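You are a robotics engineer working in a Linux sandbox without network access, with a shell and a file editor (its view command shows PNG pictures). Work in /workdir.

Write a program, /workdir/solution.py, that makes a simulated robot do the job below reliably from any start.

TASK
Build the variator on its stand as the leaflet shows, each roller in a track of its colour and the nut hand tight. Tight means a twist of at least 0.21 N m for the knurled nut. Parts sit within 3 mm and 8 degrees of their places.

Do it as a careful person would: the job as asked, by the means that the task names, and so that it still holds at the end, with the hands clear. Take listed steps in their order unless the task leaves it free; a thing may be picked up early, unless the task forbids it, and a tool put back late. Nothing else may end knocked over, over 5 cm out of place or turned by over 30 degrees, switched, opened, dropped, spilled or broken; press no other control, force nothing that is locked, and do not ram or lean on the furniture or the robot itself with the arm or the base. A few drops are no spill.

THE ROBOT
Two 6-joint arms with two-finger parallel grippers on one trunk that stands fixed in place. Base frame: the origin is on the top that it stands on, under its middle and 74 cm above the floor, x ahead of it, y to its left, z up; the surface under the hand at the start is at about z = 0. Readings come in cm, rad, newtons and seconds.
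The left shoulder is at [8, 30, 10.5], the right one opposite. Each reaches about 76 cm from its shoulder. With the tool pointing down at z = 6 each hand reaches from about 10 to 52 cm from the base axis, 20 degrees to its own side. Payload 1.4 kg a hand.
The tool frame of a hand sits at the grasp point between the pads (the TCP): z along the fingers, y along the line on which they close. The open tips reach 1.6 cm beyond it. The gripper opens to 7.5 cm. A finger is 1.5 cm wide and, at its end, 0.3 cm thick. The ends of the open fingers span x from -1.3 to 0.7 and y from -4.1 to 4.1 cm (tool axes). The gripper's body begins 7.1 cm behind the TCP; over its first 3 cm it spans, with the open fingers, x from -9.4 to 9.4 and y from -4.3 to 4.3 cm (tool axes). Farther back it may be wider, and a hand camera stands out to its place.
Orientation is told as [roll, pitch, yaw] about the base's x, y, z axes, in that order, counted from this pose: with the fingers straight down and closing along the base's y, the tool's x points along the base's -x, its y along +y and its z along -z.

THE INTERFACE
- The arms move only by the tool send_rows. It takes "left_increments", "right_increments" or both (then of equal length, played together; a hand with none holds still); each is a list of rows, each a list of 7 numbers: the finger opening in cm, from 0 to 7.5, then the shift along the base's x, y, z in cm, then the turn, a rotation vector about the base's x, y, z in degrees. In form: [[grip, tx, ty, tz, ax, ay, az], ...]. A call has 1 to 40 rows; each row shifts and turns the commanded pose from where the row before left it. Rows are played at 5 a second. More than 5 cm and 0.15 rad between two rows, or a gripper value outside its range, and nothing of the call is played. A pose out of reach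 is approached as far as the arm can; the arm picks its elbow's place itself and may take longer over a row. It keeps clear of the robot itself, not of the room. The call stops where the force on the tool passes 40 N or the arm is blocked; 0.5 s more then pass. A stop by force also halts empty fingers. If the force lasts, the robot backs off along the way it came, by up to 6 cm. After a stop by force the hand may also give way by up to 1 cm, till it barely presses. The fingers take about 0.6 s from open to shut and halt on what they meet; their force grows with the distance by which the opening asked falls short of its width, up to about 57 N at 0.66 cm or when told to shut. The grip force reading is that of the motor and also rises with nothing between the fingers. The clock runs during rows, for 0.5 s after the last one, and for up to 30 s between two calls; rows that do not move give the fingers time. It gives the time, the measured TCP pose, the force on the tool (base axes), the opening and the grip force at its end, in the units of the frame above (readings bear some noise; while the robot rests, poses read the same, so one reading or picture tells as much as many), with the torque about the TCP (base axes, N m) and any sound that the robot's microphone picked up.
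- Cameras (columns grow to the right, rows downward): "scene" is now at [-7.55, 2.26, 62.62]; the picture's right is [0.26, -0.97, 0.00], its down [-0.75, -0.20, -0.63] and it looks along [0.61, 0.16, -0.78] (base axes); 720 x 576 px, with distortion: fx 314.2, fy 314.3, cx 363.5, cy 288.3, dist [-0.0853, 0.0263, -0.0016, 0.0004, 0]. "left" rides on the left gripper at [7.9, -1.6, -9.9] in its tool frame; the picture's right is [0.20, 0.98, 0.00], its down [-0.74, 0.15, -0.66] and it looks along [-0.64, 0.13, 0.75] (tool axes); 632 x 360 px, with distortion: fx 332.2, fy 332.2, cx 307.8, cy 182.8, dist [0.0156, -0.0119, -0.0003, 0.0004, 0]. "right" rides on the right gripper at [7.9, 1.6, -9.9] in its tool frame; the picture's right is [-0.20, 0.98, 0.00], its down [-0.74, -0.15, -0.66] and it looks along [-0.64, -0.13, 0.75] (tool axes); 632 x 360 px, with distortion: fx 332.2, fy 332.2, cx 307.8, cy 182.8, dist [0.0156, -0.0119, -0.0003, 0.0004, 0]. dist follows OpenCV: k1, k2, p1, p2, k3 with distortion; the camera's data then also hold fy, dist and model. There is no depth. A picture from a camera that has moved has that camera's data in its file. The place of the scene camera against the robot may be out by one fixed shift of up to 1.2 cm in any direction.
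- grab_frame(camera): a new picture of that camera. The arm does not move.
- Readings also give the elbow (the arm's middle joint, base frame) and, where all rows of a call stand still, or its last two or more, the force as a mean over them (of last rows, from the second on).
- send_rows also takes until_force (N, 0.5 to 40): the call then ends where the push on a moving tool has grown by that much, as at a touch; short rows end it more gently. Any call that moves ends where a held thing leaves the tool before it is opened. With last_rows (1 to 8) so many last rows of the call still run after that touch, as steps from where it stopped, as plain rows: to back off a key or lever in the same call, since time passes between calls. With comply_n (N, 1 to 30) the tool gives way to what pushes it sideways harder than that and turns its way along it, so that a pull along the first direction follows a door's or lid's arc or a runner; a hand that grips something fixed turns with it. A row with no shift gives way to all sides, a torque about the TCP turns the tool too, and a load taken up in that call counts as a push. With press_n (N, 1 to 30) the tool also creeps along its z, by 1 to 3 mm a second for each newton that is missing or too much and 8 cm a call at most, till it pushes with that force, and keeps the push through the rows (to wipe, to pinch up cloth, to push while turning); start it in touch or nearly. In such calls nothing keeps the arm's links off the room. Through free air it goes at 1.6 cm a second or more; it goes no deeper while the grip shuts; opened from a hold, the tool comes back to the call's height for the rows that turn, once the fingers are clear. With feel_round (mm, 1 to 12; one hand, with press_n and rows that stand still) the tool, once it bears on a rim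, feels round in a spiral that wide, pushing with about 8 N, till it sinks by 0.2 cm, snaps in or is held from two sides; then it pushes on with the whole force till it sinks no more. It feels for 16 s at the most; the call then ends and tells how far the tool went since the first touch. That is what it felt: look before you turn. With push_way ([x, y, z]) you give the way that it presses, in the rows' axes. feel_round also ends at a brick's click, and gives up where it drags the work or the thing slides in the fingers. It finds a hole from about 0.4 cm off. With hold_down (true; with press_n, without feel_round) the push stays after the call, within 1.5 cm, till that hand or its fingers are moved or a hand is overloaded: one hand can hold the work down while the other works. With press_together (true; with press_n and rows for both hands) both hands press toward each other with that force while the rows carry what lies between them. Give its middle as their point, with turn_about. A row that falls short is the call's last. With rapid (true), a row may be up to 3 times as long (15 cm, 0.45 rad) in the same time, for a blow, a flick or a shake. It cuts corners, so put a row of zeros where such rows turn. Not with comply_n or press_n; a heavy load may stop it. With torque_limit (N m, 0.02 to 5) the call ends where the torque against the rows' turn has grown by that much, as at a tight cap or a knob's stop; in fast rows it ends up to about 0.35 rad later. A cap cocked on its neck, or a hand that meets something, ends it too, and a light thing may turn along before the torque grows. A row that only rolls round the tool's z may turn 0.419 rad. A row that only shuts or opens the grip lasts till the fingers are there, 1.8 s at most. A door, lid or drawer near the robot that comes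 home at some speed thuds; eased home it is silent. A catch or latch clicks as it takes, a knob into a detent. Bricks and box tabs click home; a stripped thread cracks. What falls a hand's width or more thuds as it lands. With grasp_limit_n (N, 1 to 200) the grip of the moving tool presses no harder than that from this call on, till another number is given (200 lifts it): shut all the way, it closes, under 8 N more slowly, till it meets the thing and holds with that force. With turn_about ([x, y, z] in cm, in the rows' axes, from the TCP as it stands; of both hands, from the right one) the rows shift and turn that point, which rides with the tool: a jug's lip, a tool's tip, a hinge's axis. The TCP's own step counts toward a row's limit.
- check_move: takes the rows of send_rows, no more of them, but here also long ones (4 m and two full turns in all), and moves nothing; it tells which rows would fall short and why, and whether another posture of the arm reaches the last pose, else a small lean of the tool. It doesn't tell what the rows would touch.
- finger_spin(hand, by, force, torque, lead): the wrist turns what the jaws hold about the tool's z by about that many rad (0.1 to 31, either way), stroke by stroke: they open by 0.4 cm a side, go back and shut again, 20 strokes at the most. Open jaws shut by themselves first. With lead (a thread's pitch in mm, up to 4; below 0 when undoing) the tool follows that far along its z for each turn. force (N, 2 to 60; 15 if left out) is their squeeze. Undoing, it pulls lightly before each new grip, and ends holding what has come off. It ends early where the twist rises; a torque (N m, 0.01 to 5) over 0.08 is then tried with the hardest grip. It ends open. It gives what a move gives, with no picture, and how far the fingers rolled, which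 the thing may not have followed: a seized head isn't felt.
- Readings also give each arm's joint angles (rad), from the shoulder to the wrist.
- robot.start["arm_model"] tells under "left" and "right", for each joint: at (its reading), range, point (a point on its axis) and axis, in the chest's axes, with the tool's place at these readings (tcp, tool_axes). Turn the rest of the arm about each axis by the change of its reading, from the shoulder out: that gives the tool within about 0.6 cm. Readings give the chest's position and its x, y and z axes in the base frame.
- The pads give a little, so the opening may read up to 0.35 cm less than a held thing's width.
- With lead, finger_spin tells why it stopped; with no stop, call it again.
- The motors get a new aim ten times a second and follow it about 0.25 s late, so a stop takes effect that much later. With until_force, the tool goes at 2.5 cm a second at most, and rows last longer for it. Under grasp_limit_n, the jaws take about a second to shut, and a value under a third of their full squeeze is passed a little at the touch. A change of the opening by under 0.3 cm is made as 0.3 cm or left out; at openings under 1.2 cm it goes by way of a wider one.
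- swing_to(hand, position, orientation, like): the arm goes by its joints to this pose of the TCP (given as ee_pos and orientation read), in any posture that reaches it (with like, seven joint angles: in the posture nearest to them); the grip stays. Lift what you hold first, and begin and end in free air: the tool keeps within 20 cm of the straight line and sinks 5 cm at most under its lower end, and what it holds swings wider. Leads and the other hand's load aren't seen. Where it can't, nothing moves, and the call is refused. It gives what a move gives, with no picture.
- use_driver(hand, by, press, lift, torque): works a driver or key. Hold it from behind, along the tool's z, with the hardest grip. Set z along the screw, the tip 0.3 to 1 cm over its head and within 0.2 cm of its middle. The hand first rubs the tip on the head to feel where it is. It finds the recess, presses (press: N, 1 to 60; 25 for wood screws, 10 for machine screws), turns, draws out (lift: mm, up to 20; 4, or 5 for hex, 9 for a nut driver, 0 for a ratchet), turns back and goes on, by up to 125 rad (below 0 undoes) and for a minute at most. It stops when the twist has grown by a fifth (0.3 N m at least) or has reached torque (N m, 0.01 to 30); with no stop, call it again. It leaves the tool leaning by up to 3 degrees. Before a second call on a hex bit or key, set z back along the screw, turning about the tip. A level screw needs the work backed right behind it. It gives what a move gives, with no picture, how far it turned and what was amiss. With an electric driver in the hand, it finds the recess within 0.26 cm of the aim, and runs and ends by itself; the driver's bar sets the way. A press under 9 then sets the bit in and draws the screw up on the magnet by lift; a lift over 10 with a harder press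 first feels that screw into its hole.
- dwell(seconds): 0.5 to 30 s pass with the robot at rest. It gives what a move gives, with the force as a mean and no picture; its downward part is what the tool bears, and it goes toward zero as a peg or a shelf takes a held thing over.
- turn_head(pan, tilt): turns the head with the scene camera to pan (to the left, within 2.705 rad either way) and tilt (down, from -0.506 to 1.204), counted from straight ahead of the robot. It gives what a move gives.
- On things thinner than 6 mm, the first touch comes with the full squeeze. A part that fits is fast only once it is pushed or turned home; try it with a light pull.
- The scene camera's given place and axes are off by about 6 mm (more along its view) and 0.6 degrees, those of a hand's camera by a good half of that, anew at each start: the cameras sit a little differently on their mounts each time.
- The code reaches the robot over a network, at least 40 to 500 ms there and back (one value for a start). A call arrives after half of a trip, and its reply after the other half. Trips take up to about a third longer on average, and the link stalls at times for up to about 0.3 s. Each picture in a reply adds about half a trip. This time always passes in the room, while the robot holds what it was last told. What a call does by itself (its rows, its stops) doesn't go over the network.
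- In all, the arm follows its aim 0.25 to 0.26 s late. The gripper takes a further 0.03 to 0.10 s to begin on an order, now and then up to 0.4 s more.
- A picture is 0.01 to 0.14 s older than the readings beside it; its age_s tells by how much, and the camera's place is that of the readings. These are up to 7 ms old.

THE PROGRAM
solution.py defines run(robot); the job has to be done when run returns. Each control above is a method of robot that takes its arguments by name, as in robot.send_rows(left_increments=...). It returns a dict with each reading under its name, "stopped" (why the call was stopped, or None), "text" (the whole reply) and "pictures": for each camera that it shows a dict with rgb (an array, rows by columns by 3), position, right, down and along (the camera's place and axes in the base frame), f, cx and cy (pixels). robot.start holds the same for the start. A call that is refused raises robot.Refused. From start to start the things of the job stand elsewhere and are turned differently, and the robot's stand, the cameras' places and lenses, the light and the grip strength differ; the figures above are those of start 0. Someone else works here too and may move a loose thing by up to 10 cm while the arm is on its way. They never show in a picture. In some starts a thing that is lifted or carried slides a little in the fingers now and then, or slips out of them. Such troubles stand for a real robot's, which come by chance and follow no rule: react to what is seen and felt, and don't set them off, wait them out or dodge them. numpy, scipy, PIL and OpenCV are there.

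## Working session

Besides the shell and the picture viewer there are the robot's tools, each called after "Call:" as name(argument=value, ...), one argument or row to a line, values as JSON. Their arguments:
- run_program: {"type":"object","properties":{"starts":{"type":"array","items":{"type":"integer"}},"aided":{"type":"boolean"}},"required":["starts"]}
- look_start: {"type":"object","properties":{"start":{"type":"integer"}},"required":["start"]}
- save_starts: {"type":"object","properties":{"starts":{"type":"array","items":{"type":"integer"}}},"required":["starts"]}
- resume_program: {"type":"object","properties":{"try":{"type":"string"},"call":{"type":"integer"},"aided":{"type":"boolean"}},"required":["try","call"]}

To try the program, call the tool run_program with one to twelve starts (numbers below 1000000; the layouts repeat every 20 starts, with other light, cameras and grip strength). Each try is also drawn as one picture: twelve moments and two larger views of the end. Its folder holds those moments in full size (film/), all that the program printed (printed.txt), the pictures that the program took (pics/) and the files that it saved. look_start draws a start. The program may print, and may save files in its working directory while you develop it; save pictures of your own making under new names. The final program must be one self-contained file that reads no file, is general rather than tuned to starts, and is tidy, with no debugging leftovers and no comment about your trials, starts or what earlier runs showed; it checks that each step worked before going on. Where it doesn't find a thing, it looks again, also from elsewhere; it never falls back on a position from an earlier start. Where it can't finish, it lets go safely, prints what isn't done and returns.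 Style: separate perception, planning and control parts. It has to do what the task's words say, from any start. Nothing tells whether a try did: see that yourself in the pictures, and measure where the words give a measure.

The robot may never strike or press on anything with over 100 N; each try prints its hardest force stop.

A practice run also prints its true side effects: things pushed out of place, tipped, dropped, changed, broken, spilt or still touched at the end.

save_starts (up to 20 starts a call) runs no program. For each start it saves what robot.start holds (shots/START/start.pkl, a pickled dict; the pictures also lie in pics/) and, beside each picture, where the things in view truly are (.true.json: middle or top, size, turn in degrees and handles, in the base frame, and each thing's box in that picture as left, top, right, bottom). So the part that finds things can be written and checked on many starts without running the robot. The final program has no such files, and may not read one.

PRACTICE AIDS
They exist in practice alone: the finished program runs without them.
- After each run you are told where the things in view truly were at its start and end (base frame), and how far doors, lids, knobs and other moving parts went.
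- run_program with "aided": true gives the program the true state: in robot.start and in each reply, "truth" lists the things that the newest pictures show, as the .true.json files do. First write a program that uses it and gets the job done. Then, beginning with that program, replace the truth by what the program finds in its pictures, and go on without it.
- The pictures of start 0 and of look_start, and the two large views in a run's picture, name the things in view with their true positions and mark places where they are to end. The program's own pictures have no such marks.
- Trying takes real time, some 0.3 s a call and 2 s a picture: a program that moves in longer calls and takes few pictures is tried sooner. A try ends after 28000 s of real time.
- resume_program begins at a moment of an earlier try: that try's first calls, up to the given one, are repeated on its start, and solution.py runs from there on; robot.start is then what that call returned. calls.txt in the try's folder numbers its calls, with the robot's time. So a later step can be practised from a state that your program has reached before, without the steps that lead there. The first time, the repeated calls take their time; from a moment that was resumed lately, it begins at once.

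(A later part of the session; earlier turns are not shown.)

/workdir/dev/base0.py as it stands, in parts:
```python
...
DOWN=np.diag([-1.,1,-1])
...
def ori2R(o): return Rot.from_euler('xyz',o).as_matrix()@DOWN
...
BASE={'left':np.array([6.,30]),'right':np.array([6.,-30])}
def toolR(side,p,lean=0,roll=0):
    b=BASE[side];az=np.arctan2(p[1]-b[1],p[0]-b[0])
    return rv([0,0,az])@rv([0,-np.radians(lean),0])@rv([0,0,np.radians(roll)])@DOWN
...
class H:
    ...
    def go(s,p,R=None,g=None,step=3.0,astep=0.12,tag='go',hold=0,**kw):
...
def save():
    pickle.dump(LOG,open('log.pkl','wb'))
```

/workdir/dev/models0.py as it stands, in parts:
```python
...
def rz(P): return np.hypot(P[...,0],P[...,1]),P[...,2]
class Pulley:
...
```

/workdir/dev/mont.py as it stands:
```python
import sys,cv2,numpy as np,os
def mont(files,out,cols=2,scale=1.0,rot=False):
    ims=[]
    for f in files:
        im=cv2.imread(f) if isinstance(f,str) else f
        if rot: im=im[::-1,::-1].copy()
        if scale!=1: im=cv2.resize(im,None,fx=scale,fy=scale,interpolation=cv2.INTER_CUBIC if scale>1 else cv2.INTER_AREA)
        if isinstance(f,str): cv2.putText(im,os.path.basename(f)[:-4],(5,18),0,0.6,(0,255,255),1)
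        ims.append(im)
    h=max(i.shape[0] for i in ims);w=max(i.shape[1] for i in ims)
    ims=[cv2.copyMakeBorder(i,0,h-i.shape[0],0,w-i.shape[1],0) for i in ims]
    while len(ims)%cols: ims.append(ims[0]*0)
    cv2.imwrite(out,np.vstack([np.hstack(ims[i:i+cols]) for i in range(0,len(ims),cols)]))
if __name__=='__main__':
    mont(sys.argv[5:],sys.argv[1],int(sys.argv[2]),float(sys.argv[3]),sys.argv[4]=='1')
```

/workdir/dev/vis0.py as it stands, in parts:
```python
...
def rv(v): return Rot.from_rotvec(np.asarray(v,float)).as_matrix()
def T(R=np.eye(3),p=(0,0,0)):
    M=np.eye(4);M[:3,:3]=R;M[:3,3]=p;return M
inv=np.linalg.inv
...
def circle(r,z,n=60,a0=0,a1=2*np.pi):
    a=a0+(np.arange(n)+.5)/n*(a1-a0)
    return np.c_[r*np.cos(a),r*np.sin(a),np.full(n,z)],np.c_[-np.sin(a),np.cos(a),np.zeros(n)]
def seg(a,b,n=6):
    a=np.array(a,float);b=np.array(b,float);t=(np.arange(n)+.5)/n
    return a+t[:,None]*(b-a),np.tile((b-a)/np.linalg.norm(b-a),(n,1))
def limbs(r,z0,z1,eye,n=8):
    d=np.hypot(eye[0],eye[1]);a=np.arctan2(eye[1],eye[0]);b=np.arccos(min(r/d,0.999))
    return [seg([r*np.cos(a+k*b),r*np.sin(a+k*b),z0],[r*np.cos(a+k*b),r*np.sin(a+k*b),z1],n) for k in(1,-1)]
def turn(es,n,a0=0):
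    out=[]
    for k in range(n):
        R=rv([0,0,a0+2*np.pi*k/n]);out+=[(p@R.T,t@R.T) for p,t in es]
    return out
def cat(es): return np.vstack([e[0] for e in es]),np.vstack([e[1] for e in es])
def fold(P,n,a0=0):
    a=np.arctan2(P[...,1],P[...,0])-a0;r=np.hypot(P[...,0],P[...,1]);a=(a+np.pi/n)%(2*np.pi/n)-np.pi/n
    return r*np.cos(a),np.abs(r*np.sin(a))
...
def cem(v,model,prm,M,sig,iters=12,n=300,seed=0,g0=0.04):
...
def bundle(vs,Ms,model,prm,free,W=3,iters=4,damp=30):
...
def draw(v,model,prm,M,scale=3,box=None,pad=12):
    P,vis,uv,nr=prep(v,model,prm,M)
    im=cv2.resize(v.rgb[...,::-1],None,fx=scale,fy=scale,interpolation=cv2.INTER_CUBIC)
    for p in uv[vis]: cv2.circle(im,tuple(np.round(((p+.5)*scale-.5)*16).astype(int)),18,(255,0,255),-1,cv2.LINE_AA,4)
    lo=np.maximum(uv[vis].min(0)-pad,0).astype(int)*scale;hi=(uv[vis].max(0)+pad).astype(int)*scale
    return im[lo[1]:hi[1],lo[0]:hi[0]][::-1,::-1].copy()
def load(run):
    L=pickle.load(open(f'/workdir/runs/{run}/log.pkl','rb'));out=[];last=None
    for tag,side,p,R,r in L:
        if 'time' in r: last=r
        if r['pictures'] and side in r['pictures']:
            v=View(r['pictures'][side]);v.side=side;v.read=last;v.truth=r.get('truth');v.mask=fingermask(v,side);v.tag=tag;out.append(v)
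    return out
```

View /workdir/tmp/a.png

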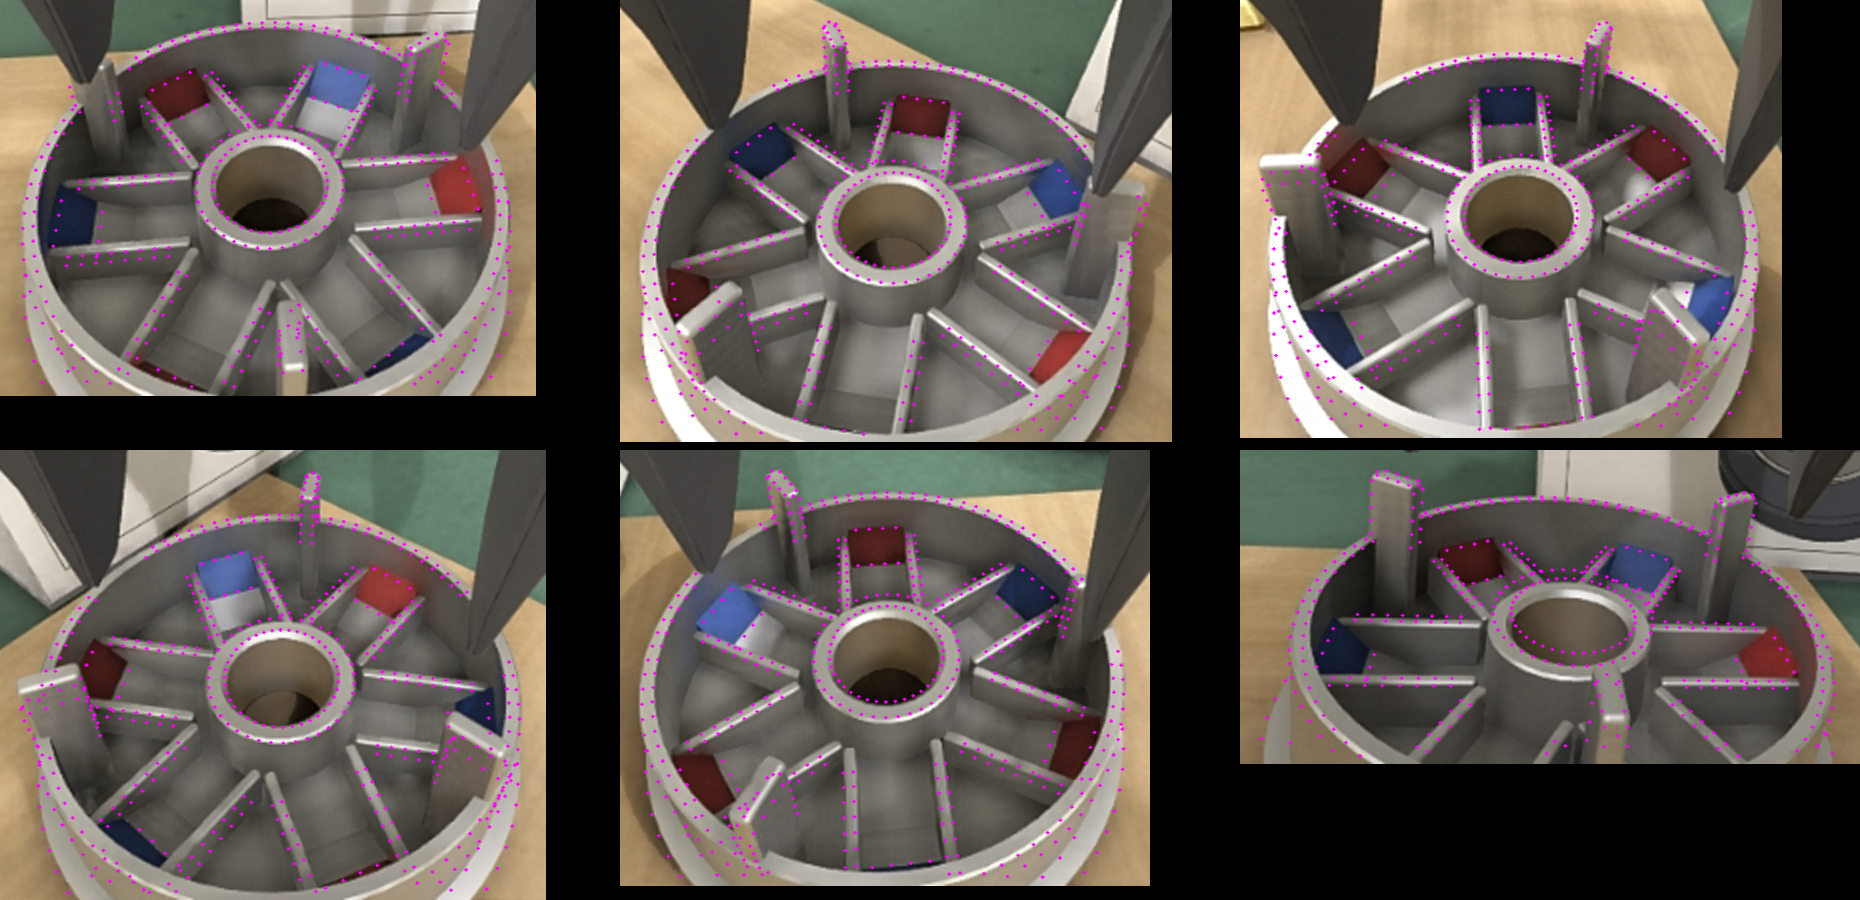

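```bash
cd /workdir/dev; cat > f2.py <<'EOF'
from models0 import *
from mont import mont
vs=load('004_start13')[9:20]
vs=[vs[i] for i in (0,1,2,3,4,5,7,8,10)]
Ms=pickle.load(open('../tmp/Ms.pkl','rb'));prm=dict(Pulley.prm);prm.update(zf=0.6,zb=0.7,rf=5.55,hi=1.2,ri=4.88)
free=[k for k in prm if k not in('ro','zt','pw')]
for W in (6,5,4,3,2):
    Ms,prm=bundle(vs,Ms,Pulley,prm,free,W,3)
for v,M in zip(vs,Ms):
    Wd=v.pose@M;print(Wd[:3,3],np.degrees(Wd[:2,2]),np.degrees(np.arctan2(Wd[1,0],Wd[0,0])))
mont([draw(v,Pulley,prm,M,3) for v,M in zip(vs,Ms)][1:8:2],'../tmp/a.png',2)
pickle.dump((Ms,prm),open('../tmp/Ms2.pkl','wb'))
EOF
time python3 f2.py
```

```text
med res 0.6805478948594288 {'rf': 5.572, 'zf': 1.038, 'ro': 5.1, 'ri': 4.874, 'zr': 3.33, 'ho': 1.664, 'hi': 1.187, 'zh': 2.787, 'r0': 3.953, 'r1': 5.02, 't': 0.171, 'zt': 4.9, 'wi': 0.814, 'wo': 1.004, 'zw': 2.23, 'zb': 0.602, 'pr0': 4.065, 'pz0': 1.62, 'pr1': 4.812, 'pz1': 2.377, 'pw': 0.75}
med res 0.2640419191107377 {'rf': 5.534, 'zf': 1.129, 'ro': 5.1, 'ri': 4.792, 'zr': 3.456, 'ho': 1.668, 'hi': 1.186, 'zh': 2.796, 'r0': 3.953, 'r1': 5.009, 't': 0.183, 'zt': 4.9, 'wi': 0.782, 'wo': 1.016, 'zw': 2.256, 'zb': 0.602, 'pr0': 4.049, 'pz0': 1.69, 'pr1': 4.777, 'pz1': 2.458, 'pw': 0.75}
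med res 0.25549219606500917 {'rf': 5.533, 'zf': 1.131, 'ro': 5.1, 'ri': 4.791, 'zr': 3.46, 'ho': 1.667, 'hi': 1.185, 'zh': 2.798, 'r0': 3.956, 'r1': 5.008, 't': 0.185, 'zt': 4.9, 'wi': 0.781, 'wo': 1.017, 'zw': 2.256, 'zb': 0.602, 'pr0': 4.046, 'pz0': 1.695, 'pr1': 4.773, 'pz1': 2.467, 'pw': 0.75}
med res 0.2563538190215964 {'rf': 5.534, 'zf': 1.13, 'ro': 5.1, 'ri': 4.791, 'zr': 3.463, 'ho': 1.667, 'hi': 1.183, 'zh': 2.798, 'r0': 3.96, 'r1': 5.01, 't': 0.186, 'zt': 4.9, 'wi': 0.781, 'wo': 1.017, 'zw': 2.257, 'zb': 0.602, 'pr0': 4.042, 'pz0': 1.705, 'pr1': 4.771, 'pz1': 2.471, 'pw': 0.75}
med res 0.25403768443860286 {'rf': 5.536, 'zf': 1.121, 'ro': 5.1, 'ri': 4.793, 'zr': 3.47, 'ho': 1.666, 'hi': 1.18, 'zh': 2.803, 'r0': 3.968, 'r1': 5.009, 't': 0.187, 'zt': 4.9, 'wi': 0.781, 'wo': 1.018, 'zw': 2.261, 'zb': 0.602, 'pr0': 4.038, 'pz0': 1.717, 'pr1': 4.771, 'pz1': 2.479, 'pw': 0.75}
[41.69 18.12  1.94] [1.45 0.34] 178.87594721143984
[41.22 17.86  1.96] [1.79 0.41] 179.1515412749788
[41.12 17.23  1.95] [2.14 0.57] 179.29564762048972
[42.29 18.    1.91] [1.28 0.62] 178.869888572948
[42.59 17.47  1.91] [1.44 0.84] 178.92976889993537
[41.69 18.23  1.56] [ 1.01 -0.74] 179.3145412553198
[41.64 18.13  1.96] [1.42 0.36] 179.23031102029495
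[41.62 18.1   1.35] [ 0.96 -0.91] 179.30349367842177
[41.84 18.43  1.96] [1.31 0.17] 179.4445208879156
real	0m6.750s
user	0m6.480s
sys	0m0.480s
```

View /workdir/tmp/a.png

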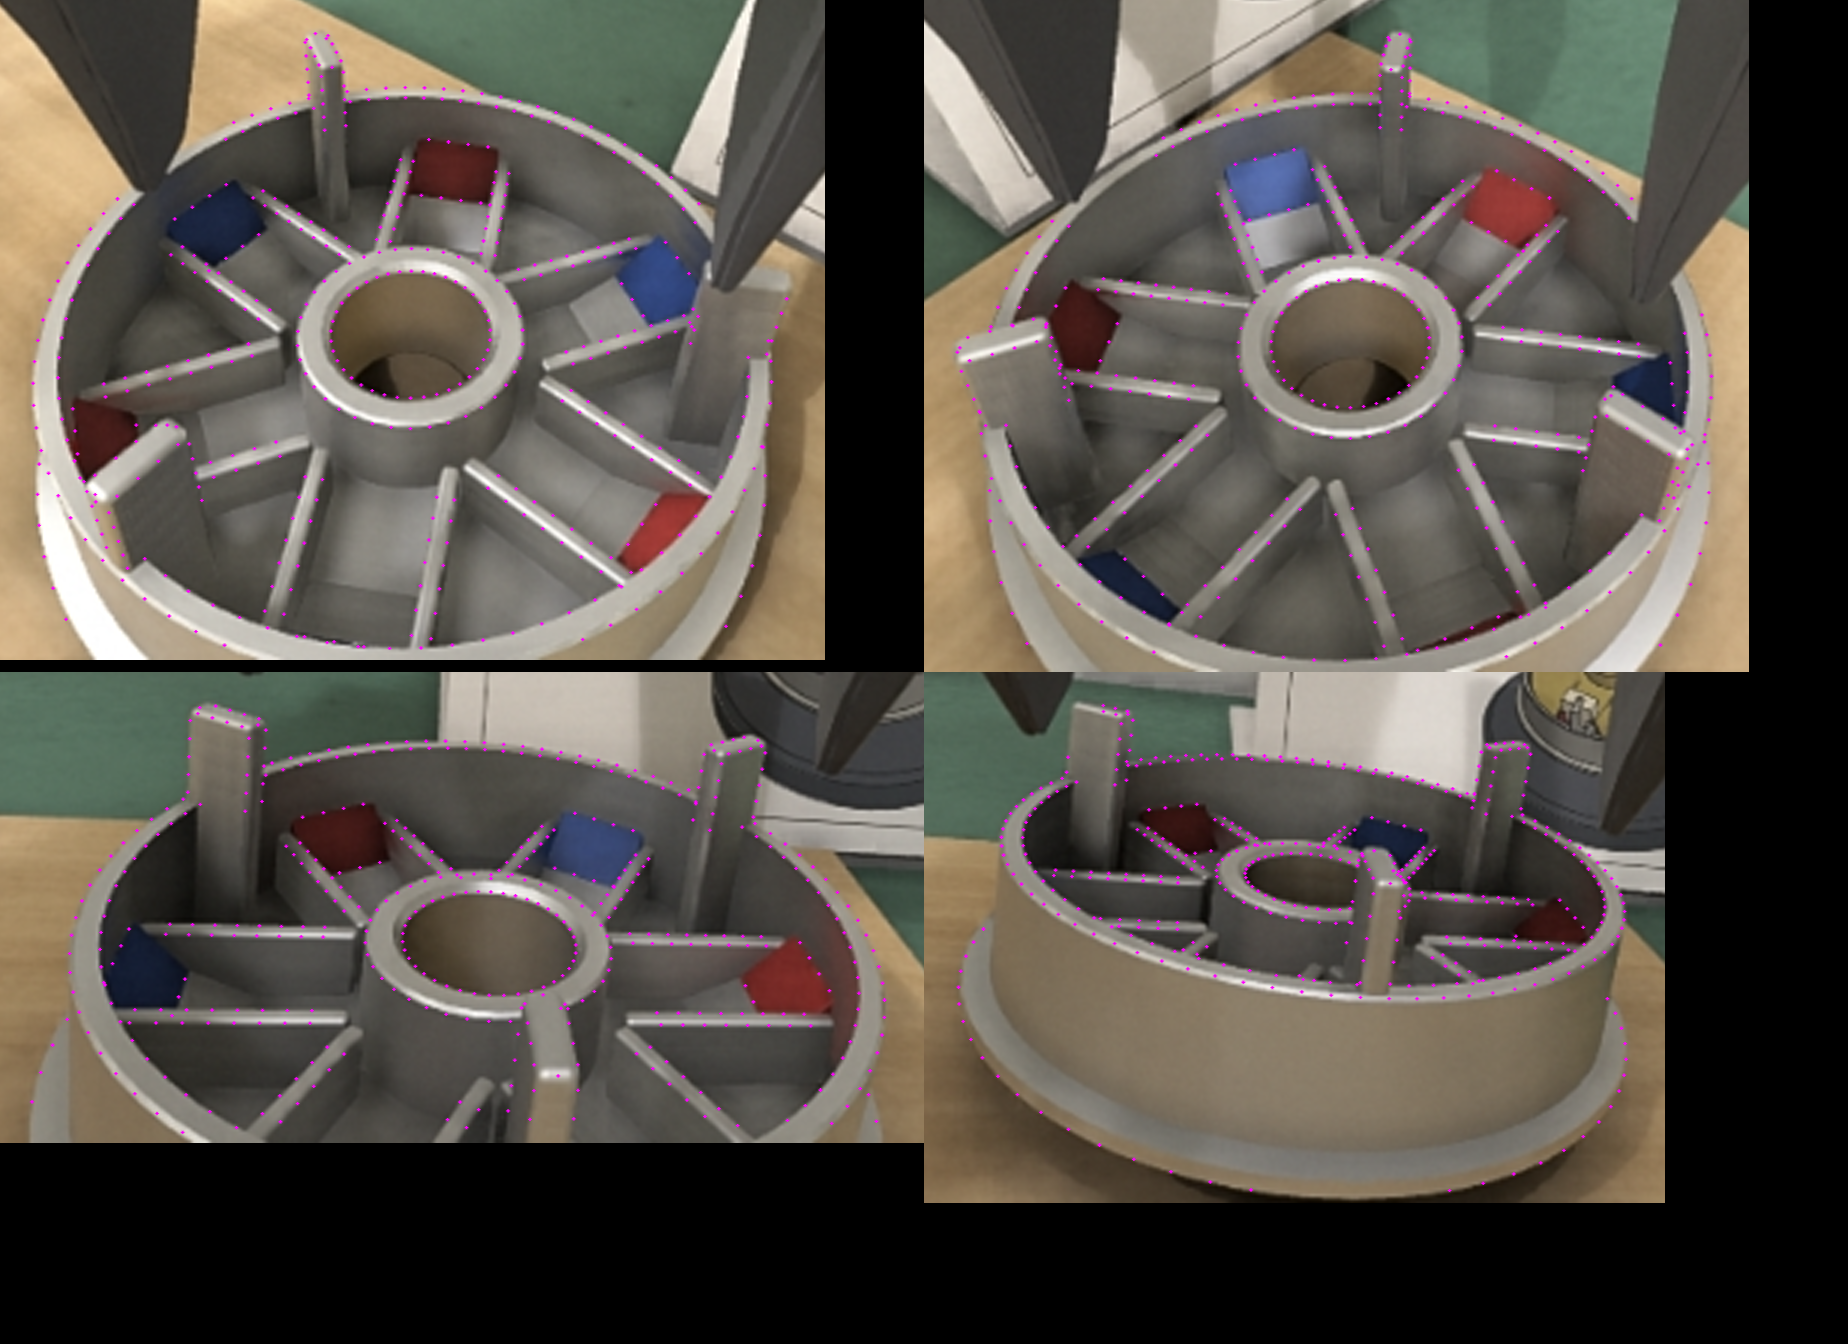

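```bash
cd /workdir/dev; cat >> models0.py <<'EOF'
class Plate:
    mid=(0,0,1.5)
    prm=dict(ro=4.65,zo=0.2,ho=1.3,hi=0.8,zh=2.6,zl=1.6,n0=3.5,n1=4.55,nw=0.7,lw=1.05,zb=1.6,hb=1.3,zi=2.5)
    @staticmethod
    def edges(p,eye):
        g=type('p',(),p)
        es=[circle(g.ho,g.zh,36),circle(g.hi,g.zi,30),circle(g.hb,g.zb,30)]+limbs(g.ho,1.75,2.55,eye,4)
        n=[circle(g.ro,g.zo,26,0.42,2*np.pi/3-0.42),seg([g.n0,-g.nw,g.zl],[g.n0,g.nw,g.zl],7)]
        for s in(1,-1): n+=[seg([g.n0,s*g.nw,g.zl],[g.n1,s*g.nw,g.zl],6),seg([g.n1,s*g.nw,g.zl],[g.n1-.07,s*g.lw,g.zl],2)]
        return cat(es+turn(n,3))
    @staticmethod
    def solid(p,P):
        g=type('p',(),p);r,z=rz(P);e=0.04;x,y=fold(P,3)
        cone=g.zl+(g.zo-g.zl)*np.clip((r-1.8)/(g.ro-1.8),0,1)
        top=np.maximum(cone,g.zl-np.clip(y-g.lw,0,9)*2.2)
        return ((r<g.ho-e)&(r>g.hi+e)&(z<g.zh-e)&(z>1.4))|((r<g.ro-.1)&(r>g.hi)&(z<top-e)&(z>top-.3)&~((x>g.n0-e)&(y<g.nw+e)))
class Stand:
    mid=(0,0,4)
    prm=dict(r0=7.5,z0=0.,r1=7.5,z1=1.6,r2=7.1,z2=2.0,rc=1.8,zc=2.7,rs=0.7,zs=8.0,rt=0.6,rp=0.52,zt=9.25)
    @staticmethod
    def edges(p,eye):
        g=type('p',(),p)
        return cat([circle(g.r0,g.z0,90),circle(g.r1,g.z1,90),circle(g.r2,g.z2,90),circle(g.rc,g.zc,50),circle(g.rp,g.zt,24)]+limbs(g.rs,2.8,7.8,eye,20)+limbs(g.rt,8.2,9.1,eye,4))
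    @staticmethod
    def solid(p,P):
        g=type('p',(),p);r,z=rz(P);e=0.03
        return (z>0)&((r<np.interp(z,[g.z1,g.z2],[g.r1,g.r2])-e)&(z<g.z2-e)|(r<g.rc-e)&(z<g.zc-e)|(r<g.rs-e)&(z<g.zs-e)|(r<g.rt-e)&(z<g.zt-.1))
class Bush:
    mid=(0,0,2)
    prm=dict(ro=1.2,ri=0.78,h=4.0,rt=1.15,zi=3.9,rb=1.2)
    @staticmethod
    def edges(p,eye):
        g=type('p',(),p)
        return cat([circle(g.rt,g.h,36),circle(g.ri,g.zi,30),circle(g.rb,0,36)]+limbs(g.ro,0.1,3.9,eye,14))
    @staticmethod
    def solid(p,P):
        g=type('p',(),p);r,z=rz(P);e=0.03
        return (z>0)&(z<g.zi-e)&(r<g.ro-e)&(r>g.ri+e)
class Nut(Bush):
    mid=(0,0,.75)
    prm=dict(ro=1.6,ri=0.62,h=1.5,rt=1.55,zi=1.45,rb=1.58)
    @staticmethod
    def edges(p,eye):
        g=type('p',(),p)
        return cat([circle(g.rt,g.h,40),circle(g.ri,g.zi,24),circle(g.rb,0,40)]+limbs(g.ro,0.1,1.4,eye,6))
class Slide:
    mid=(0,0,.75)
    prm=dict(a=0.6,b=0.95,h=1.5,zs=0.6,bs=0.62,sw=0.22,sx=-0.15,ab=0.6)
    @staticmethod
    def edges(p,eye):
        g=type('p',(),p);es=[]
        def poly(ps,ns):
            for a,b,n in zip(ps[:-1],ps[1:],ns):
                for s in(1,-1): es.append(seg(np.array(a)*[1,s,1],np.array(b)*[1,s,1],n))
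        poly([(-g.a,0,g.h),(-g.a,g.b,g.h),(g.a,g.b,g.h),(g.a,g.sw,g.h),(g.sx,g.sw,g.h),(g.sx,0,g.h)],[5,6,4,4,1])
        poly([(-g.ab,0,0),(-g.ab,g.bs,0),(g.a,g.bs,0),(g.a,g.sw,0),(g.sx,g.sw,0),(g.sx,0,0)],[3,6,2,4,1])
        for x in(g.a,-g.a): poly([(x,g.b,g.h),(x,g.b,g.zs),(x,g.bs,g.zs),(x if x>0 else -g.ab,g.bs,0)],[4,2,3])
        poly([(g.a,g.b,g.zs),(-g.a,g.b,g.zs)],[6]);poly([(g.a,g.sw,0),(g.a,g.sw,g.h)],[7])
        return cat(es)
    @staticmethod
    def solid(p,P):
        g=type('p',(),p);x,y,z=P[...,0],np.abs(P[...,1]),P[...,2];e=0.02
        return (np.abs(x)<g.a-e)&(z>e)&(z<g.h-e)&((y<g.bs-e)|(y<g.b-e)&(z>g.zs+e))&~((y<g.sw+e)&(x>g.sx-e))
EOF
cat > f3.py <<'EOF'
from models0 import *
from mont import mont
import sys
V=load('004_start13')
def do(model,vs,c,yaws,fixed,show,scale,sig=[.5,.5,.4,.02,.02,.05],Ws=(5,4,3,2),**upd):
    prm={**model.prm,**upd};Ms=[]
    for v in vs:
        best=max((cem(v,model,prm,inv(v.pose)@T(rv([0,0,np.radians(y)]),c),sig,seed=k) for k in range(3) for y in yaws),key=lambda x:x[1])
        Ms.append(best[0])
    for W in Ws: Ms,prm=bundle(vs,Ms,model,prm,[k for k in prm if k not in fixed],W,3)
    for v,M in zip(vs,Ms):
        Wd=v.pose@M;print(Wd[:3,3],np.degrees(Wd[:2,2]),np.degrees(np.arctan2(Wd[1,0],Wd[0,0])).round(1))
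    return [draw(v,model,prm,M,scale) for i,(v,M) in enumerate(zip(vs,Ms)) if i in show]
if __name__=='__main__':
    ims=do(Plate,V[:8],[31.5,34.3,1.3],[37-90,37-30],('ro','zh'),(0,2,7),2)
    ims+=do(Stand,V[23:27],[30.1,-2.9,0],[0],('r1','z0'),(0,1,3),1)
    mont(ims,'../tmp/a.png',3)
EOF
time python3 f3.py 2>&1 | grep -v "^med" ; python3 f3.py | grep "^med" | sed -n '4p;8p'
```

```text
[31.24 34.05  1.5 ] [1.42 0.73] -55.0
[30.97 33.53  1.54] [1.35 0.79] -55.3
[31.14 32.97  1.52] [1.28 0.54] -55.5
[31.76 34.13  1.43] [1.44 0.77] -56.0
[32.23 33.87  1.36] [1.54 0.74] -55.8
[31.28 33.96  1.87] [1.89 1.48] -54.8
[31.36 33.91  1.97] [1.85 1.61] -54.8
[31.11 34.18  1.01] [ 1.44 -0.82] -55.4
[30.24 -3.79  0.66] [2.79 1.64] -5.1
[30.34 -3.93  0.28] [2.24 2.37] -1.5
[30.37 -4.04 -0.03] [1.56 2.75] 4.0
[30.78 -3.45 -0.53] [0.82 2.93] 3.4
med res 0.24722880320705415 {'ro': 4.65, 'zo': 0.336, 'ho': 1.381, 'hi': 0.735, 'zh': 2.6, 'zl': 1.607, 'n0': 3.484, 'n1': 4.783, 'nw': 0.661, 'lw': 0.736, 'zb': 1.616, 'hb': 1.367, 'zi': 2.572}
med res 0.2610094448028276 {'r0': 7.384, 'z0': 0.0, 'r1': 7.5, 'z1': 1.664, 'r2': 7.325, 'z2': 1.903, 'rc': 1.845, 'zc': 2.819, 'rs': 0.737, 'zs': 8.0, 'rt': 0.609, 'rp': 0.495, 'zt': 9.092}
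real	0m19.573s
user	0m19.117s
sys	0m0.505s
```

View /workdir/tmp/a.png

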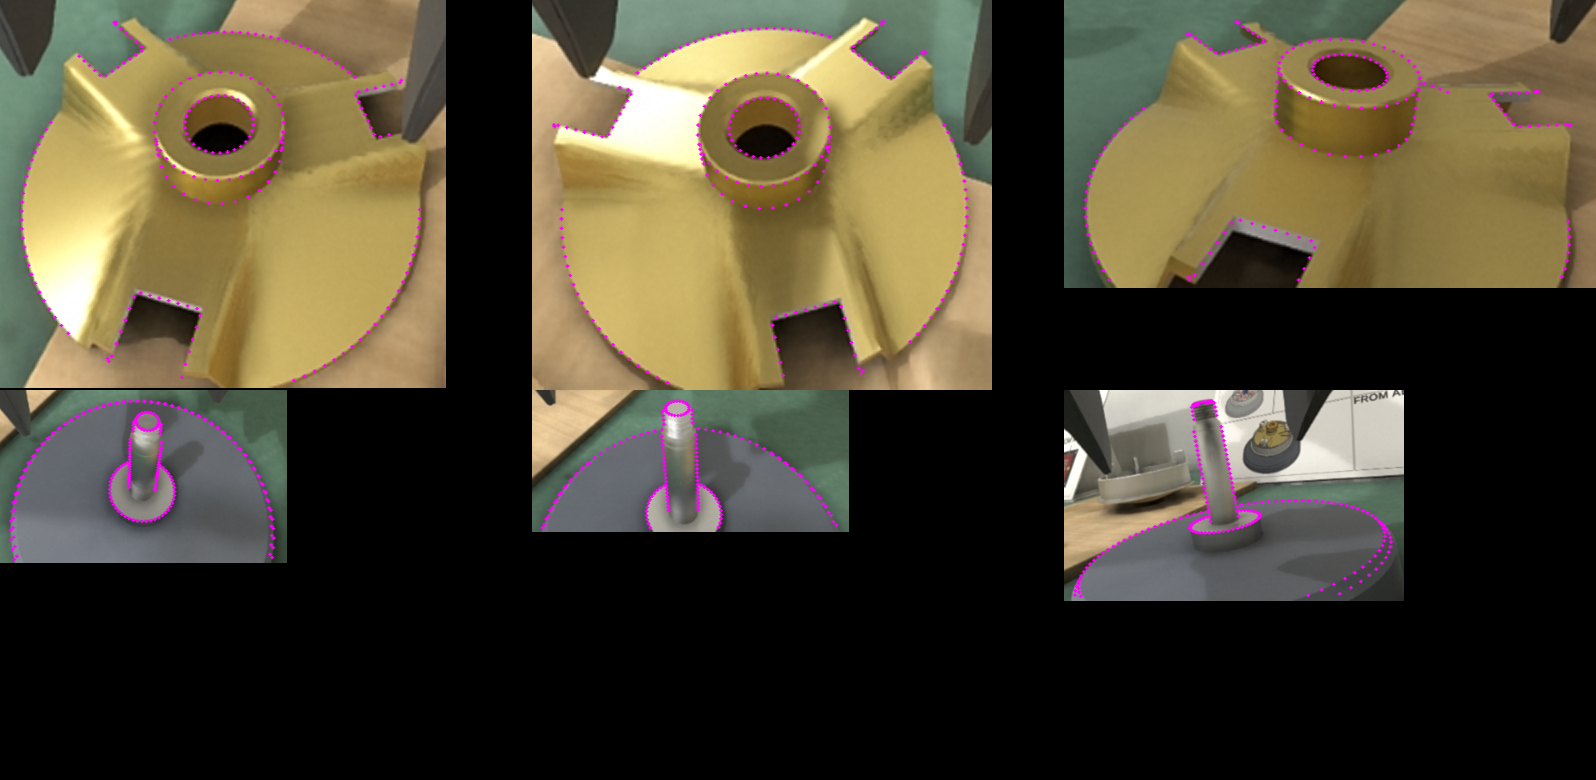

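```bash
cd /workdir/dev; cat > kin1.py <<'EOF'
def rod(a,t):
    K=np.array([[0,-a[2],a[1]],[a[2],0,-a[0]],[-a[1],a[0],0]])
    return np.eye(3)+np.sin(t)*K+(1-np.cos(t))*K@K
IDX=[0,1,3,4,5,6]
class Kin:
    def __init__(s,start,side):
        m=start['arm_model'][side];c=np.array(start['chest position'])
        s.ax=np.array(m['axis'],float)[IDX];s.ax/=np.linalg.norm(s.ax,axis=1)[:,None]
        s.pt=np.array(m['point'])[IDX]+c;s.at=np.array(m['at'])[IDX];s.rg=np.array(m['range'])[IDX]
        s.p=np.array(m['tcp'])+c;s.R=Rot.from_matrix(np.array(m['tool_axes']).T).as_matrix()
    def fk(s,q,jac=False):
        R=np.eye(3);t=np.zeros(3);A=[];P=[]
        for a,p,d in zip(s.ax,s.pt,q-s.at):
            A.append(R@a);P.append(R@p+t)
            Ri=rod(a,d);t=t+R@(p-Ri@p);R=R@Ri
        p=R@s.p+t;R=R@s.R
        if jac: return p,R,np.array(A),np.array(P)
        return p,R
    def ik(s,p,R):
        q=np.array([0,0.2,1.8,1.2,1.57,0.]);d=p-16*R[:,2]-s.pt[0]
        q[0]=np.arctan2(d[1],d[0])*s.ax[0,2]
        p0,R0=s.fk(q);D=R0.T@R;q[5]=np.arctan2(D[1,0]-D[0,1],D[0,0]+D[1,1])*np.sign(s.ax[5]@s.R[:,2])
        for _ in range(25):
            p0,R0,A,P=s.fk(q,True)
            e=np.r_[p-p0,Rot.from_matrix(R@R0.T).as_rotvec()]
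            if np.abs(e).max()<1e-4: return q
            J=np.r_[np.cross(A,p0-P).T,A.T];dq=np.linalg.solve(J.T@J+1e-6*np.eye(6),J.T@e)
            q=q+dq*min(1,0.5/np.abs(dq).max())
        return None
    def margin(s,p,R):
        q=s.ik(p,R)
        if q is None: return -1
        return min((q-s.rg[:,0]).min(),(s.rg[:,1]-q).min(),q[2]-0.5)
EOF
cat > e3.py <<'EOF'
def run(robot):
    rng=np.random.default_rng(1)
    T={}
    for t in robot.start['truth']:
        T.setdefault(t['name'],[]).append(t)
    c=np.array(T['variator stand'][0]['centre']);c[2]=3
    Hs={s:H(robot,s) for s in('left','right')}
    try:
        for side,A in Hs.items():
            K=Kin(robot.start,side);pic=robot.start['pictures'][side]
            Rc=A.R.T@np.c_[pic['right'],pic['down'],pic['along']];pc=A.R.T@(pic['position']-A.p)
            poses=[]
            while len(poses)<22:
                lean=rng.uniform(-15,30);roll=rng.uniform(-100,100);sw=rng.uniform(-15,15)
                b=BASE[side];az=np.arctan2(c[1]-b[1],c[0]-b[0])
                R=rv([0,0,az])@rv([np.radians(sw),0,0])@rv([0,-np.radians(lean),0])@rv([0,0,np.radians(roll)])@DOWN
                d=np.array([rng.uniform(-.45,.45),rng.uniform(-.3,-.1),1])*rng.uniform(18,30)
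                p=c-R@(Rc@d+pc)
                if not 12.5<p[2]<22 or p[0]>44 or p[0]<12 or K.margin(p,R)<0.06: continue
                poses.append((p,R,roll))
            poses.sort(key=lambda x:x[2]+rng.uniform(-40,40))
            home=(A.p.copy(),A.R.copy())
            A.go(A.p+[-8,0,2.5],toolR(side,A.p,10))
            for p,R,_ in poses:
                A.go(A.p*0.5+p*0.5+[0,0,0],toolR(side,A.p*.5+p*.5,15),tag='via')
                A.go(p,R,hold=1);A.pic('stand')
            # small steps
            p=np.array([c[0],c[1],0])*0.85+0.15*np.r_[BASE[side],0]+[0,0,13];R=toolR(side,p,10)
            A.go(p,R,hold=1);A.pic('step')
            for ax in (0,1,2):
                for d in (.1,.1,.1,.1,-.1,-.1,-.1,-.1):
                    A.go(A.p+np.eye(3)[ax]*d,hold=1,tag='step%d'%ax)
                    if side=='right': A.pic('step')
            A.go([30,home[0][1],16],toolR(side,home[0],50))
            for g in (7.5,5,3.4,2,0):
                A.go(A.p,g=g,hold=3);A.pic('grip')
            A.go([30,home[0][1],13],DOWN,g=7.5)
        L,Rr=Hs['left'],Hs['right']
        L.go([30,12,17],rv([np.radians(-50),0,0])@rv([0,0,-np.pi/2])@DOWN if 0 else toolR('left',[30,12],55),g=2)
        for roll in (0,90,-90):
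            Rr.go([32,-8,15],toolR('right',[32,-8],25,roll),g=3,hold=2);L.pic('other')
    finally:
        save()
EOF
cat base0.py kin1.py e3.py > ../solution.py
python3 - <<'EOF'
exec(open('/workdir/dev/base0.py').read())
for s in range(0,20,3):
    d=pickle.load(open(f'/workdir/shots/{s}/start.pkl','rb'))
    for side in('left','right'):
        pic=d['pictures'][side];R=ori2R(d[side+'_orientation']);p=np.array(d[side+'_ee_pos'])
        print(s,side,R.T@(pic['position']-p),(R.T@pic['along']).round(4).tolist(),(R.T@pic['right']).round(4).tolist(),pic['f'],pic['cx'],pic['cy'],pic['dist'])
EOF
```

```text
0 left [  7.86  -1.59 -10.09] [-0.6432, 0.1333, 0.754] [0.2037, 0.979, 0.0008] 332.2 307.8 182.8 [ 0.02 -0.01 -0.    0.    0.  ]
0 right [ 7.9   1.59 -9.93] [-0.643, -0.1336, 0.7542] [-0.2026, 0.9792, 0.0007] 332.2 307.8 182.8 [ 0.02 -0.01 -0.    0.    0.  ]
3 left [  7.93  -1.57 -10.05] [-0.6444, 0.1329, 0.753] [0.2028, 0.9792, 0.0008] 332.2 307.8 182.8 [ 0.02 -0.01 -0.    0.    0.  ]
3 right [ 7.9   1.64 -9.91] [-0.6437, -0.1339, 0.7534] [-0.2027, 0.9792, 0.0008] 332.2 307.8 182.8 [ 0.02 -0.01 -0.    0.    0.  ]
6 left [  7.96  -1.67 -10.09] [-0.6438, 0.1304, 0.7541] [0.201, 0.9796, 0.0022] 332.2 307.8 182.8 [ 0.02 -0.01 -0.    0.    0.  ]
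6 right [ 7.92  1.68 -9.91] [-0.6446, -0.1356, 0.7525] [-0.2041, 0.9789, 0.0015] 332.2 307.8 182.8 [ 0.02 -0.01 -0.    0.    0.  ]
9 left [  7.91  -1.6  -10.05] [-0.644, 0.1327, 0.7535] [0.2026, 0.9792, 0.0008] 332.2 307.8 182.8 [ 0.02 -0.01 -0.    0.    0.  ]
9 right [ 7.92  1.65 -9.87] [-0.644, -0.1342, 0.7531] [-0.2045, 0.9789, -0.0004] 332.2 307.8 182.8 [ 0.02 -0.01 -0.    0.    0.  ]
12 left [  7.9   -1.55 -10.04] [-0.6431, 0.1311, 0.7545] [0.2018, 0.9794, 0.0017] 332.2 307.8 182.8 [ 0.02 -0.01 -0.    0.    0.  ]
12 right [ 7.99  1.67 -9.86] [-0.6423, -0.1339, 0.7546] [-0.2026, 0.9792, 0.0013] 332.2 307.8 182.8 [ 0.02 -0.01 -0.    0.    0.  ]
15 left [  7.97  -1.69 -10.06] [-0.643, 0.1344, 0.754] [0.2037, 0.979, -0.0008] 332.2 307.8 182.8 [ 0.02 -0.01 -0.    0.    0.  ]
15 right [ 7.87  1.68 -9.94] [-0.6427, -0.1321, 0.7547] [-0.2021, 0.9793, -0.0008] 332.2 307.8 182.8 [ 0.02 -0.01 -0.    0.    0.  ]
18 left [  7.86  -1.68 -10.06] [-0.6432, 0.1342, 0.7539] [0.2038, 0.979, -0.0004] 332.2 307.8 182.8 [ 0.02 -0.01 -0.    0.    0.  ]
18 right [ 7.92  1.63 -9.94] [-0.6428, -0.1313, 0.7547] [-0.2022, 0.9793, -0.0018] 332.2 307.8 182.8 [ 0.02 -0.01 -0.    0.    0.  ]
```

Call:
run_program(
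  starts=[15],
  aided=true,
)

```text
start 15: the program ran to its end; ended at 325 s after 241 calls; force stops 0; side effects: none; picture: runs/005_start15/film.png
truly, at the start (base frame, cm): variator stand middle [27.5, 2.8, 4.6], turned -92.0 degrees; steel bush middle [21.8, 23.0, 2.9], turned -39.0 degrees; pulley face middle [43.8, 10.4, 2.9], turned 85.0 degrees; ramp plate middle [21.4, 34.5, 2.2], turned -108.0 degrees; red roller middle [44.7, -18.0, 1.9], turned -8.0 degrees; blue roller middle [37.8, -16.9, 1.9], turned -8.0 degrees; red roller middle [43.7, -24.9, 1.9], turned -8.0 degrees; blue roller middle [36.8, -23.9, 1.9], turned -8.0 degrees; red roller middle [42.7, -31.8, 1.9], turned -8.0 degrees; blue roller middle [35.8, -30.8, 1.9], turned -8.0 degrees; slide piece middle [19.2, -7.3, 1.0], turned -133.0 degrees; slide piece middle [20.3, -17.3, 1.7], turned -85.0 degrees; slide piece middle [22.5, -23.6, 1.7], turned -83.0 degrees; knurled nut middle [17.6, -22.4, 1.0], turned 49.0 degrees; pulley parts board middle [36.0, 26.5, 1.8], turned -90.0 degrees; roller parts board middle [34.1, -25.0, 0.8], turned -98.0 degrees
truly, at the end (base frame, cm): variator stand middle [27.5, 2.8, 4.6], turned -92.0 degrees; steel bush middle [21.8, 23.0, 2.9], turned -39.0 degrees; pulley face middle [43.8, 10.4, 2.9], turned 85.0 degrees; ramp plate middle [21.4, 34.5, 2.2], turned -108.0 degrees; red roller middle [44.7, -18.0, 1.9], turned -8.0 degrees; blue roller middle [37.8, -16.9, 1.9], turned -8.0 degrees; red roller middle [43.7, -24.9, 1.9], turned -8.0 degrees; blue roller middle [36.8, -23.9, 1.9], turned -8.0 degrees; red roller middle [42.7, -31.8, 1.9], turned -8.0 degrees; blue roller middle [35.8, -30.8, 1.9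], turned -8.0 degrees; slide piece middle [19.2, -7.3, 1.0], turned -133.0 degrees; slide piece middle [20.3, -17.3, 1.7], turned -85.0 degrees; slide piece middle [22.5, -23.6, 1.7], turned -83.0 degrees; knurled nut middle [17.6, -22.4, 1.0], turned 49.0 degrees; roller parts board middle [34.1, -25.0, 0.8], turned -98.0 degrees; pulley parts board middle [36.0, 26.5, 1.8], turned -90.0 degrees
22] F [0.3, 1.2, 0.2] g 7.5 0.1 None []
step1 right t 288.1 cmd [24.27 -2.12 13.  ] err [-0.14 -0.14  0.01] [-0.47  0.17 -0.22] F [-0.3, 1.1, -0.1] g 7.5 0.1 None []
step2 right t 289.2 cmd [24.27 -2.12 13.1 ] err [-0.17 -0.18  0.04] [-0.37  0.11 -0.22] F [0.8, 0.6, -0.3] g 7.5 0.1 None []
step2 right t 290.3 cmd [24.27 -2.12 13.2 ] err [-0.2  -0.23 -0.03] [-0.47  0.17 -0.22] F [0.1, -1.0, -0.1] g 7.5 0.1 None []
step2 right t 291.4 cmd [24.27 -2.12 13.3 ] err [-0.09 -0.13  0.17] [-0.23  0.02 -0.17] F [0.4, 0.3, 1.3] g 7.5 0.0 None []
step2 right t 292.4 cmd [24.27 -2.12 13.4 ] err [-0.13 -0.16  0.1 ] [-0.28  0.05 -0.17] F [-0.2, -1.1, -1.0] g 7.5 0.0 None []
step2 right t 293.5 cmd [24.27 -2.12 13.3 ] err [-0.12 -0.16  0.2 ] [-0.23  0.02 -0.17] F [-0.8, 0.6, 0.4] g 7.5 0.1 None []
step2 right t 294.6 cmd [24.27 -2.12 13.2 ] err [-0.11 -0.14  0.26] [-0.23  0.02 -0.17] F [-0.2, 0.1, -0.2] g 7.5 0.1 None []
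step2 right t 295.7 cmd [24.27 -2.12 13.1 ] err [-0.16 -0.2   0.14] [-0.42  0.14 -0.17] F [0.3, 0.8, -0.2] g 7.5 0.1 None []
step2 right t 296.8 cmd [24.27 -2.12 13.  ] err [-0.13 -0.19  0.14] [-0.42  0.14 -0.17] F [0.1, 0.7, 0.0] g 7.5 0.0 None []
go right t 299.4 cmd [ 30.  -29.7  16. ] err [-0.28 -0.37  0.07] [ 0.07  0.38 -0.02] F [0.4, 1.5, -0.6] g 7.5 0.0 None []
go right t 300.8 cmd [ 30.  -29.7  16. ] err [-0.28 -0.37  0.06] [ 0.07  0.38 -0.02] F [-0.4, -0.1, 0.4] g 7.5 0.0 None []
go right t 302.5 cmd [ 30.  -29.7  16. ] err [-0.26 -0.38  0.01] [ 0.07  0.61 -0.02] F [0.5, 0.1, -0.1] g 5.0 0.1 None []
go right t 304.1 cmd [ 30.  -29.7  16. ] err [-0.29 -0.38  0.03] [ 0.07  0.21 -0.13] F [-0.1, -0.1, 0.7] g 3.4 0.1 None []
go right t 305.8 cmd [ 30.  -29.7  16. ] err [-0.27 -0.35 -0.04] [ 0.07  0.38 -0.02] F [-0.3, 0.6, -0.4] g 1.99 0.0 None []
go right t 307.5 cmd [ 30.  -29.7  16. ] err [-0.32 -0.35 -0.08] [ 0.07  0.5  -0.02] F [-0.9, 0.0, -0.6] g 0.0 44.7 None []
go right t 309.7 cmd [ 30.  -29.7  13. ] err [-0.32 -0.23  0.14] [ 0.12  0.29 -0.29] F [-3.2, 0.6, -1.9] g 7.49 0.0 None []
go left t 312.3 cmd [30. 12. 17.] err [ 0.39 -0.01 -0.16] [-0.29  0.49  0.14] F [1.4, -0.7, 1.2] g 2.01 0.1 None []
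go right t 314.9 cmd [32. -8. 15.] err [-0.11 -0.3   0.2 ] [ 0.2   0.57 -0.52] F [-1.0, -0.6, -0.4] g 3.02 0.1 None []
go right t 318.8 cmd [32. -8. 15.] err [-0.12 -0.17  0.06] [-0.2   0.23 -0.46] F [0.1, 0.4, -0.7] g 3.02 0.0 None []
go right t 325.2 cmd [32. -8. 15.] err [-0.23 -0.17  0.05] [ 0.28  0.11 -0.03] F [-0.2, 0.0, -0.2] g 3.02 0.0 None []
```

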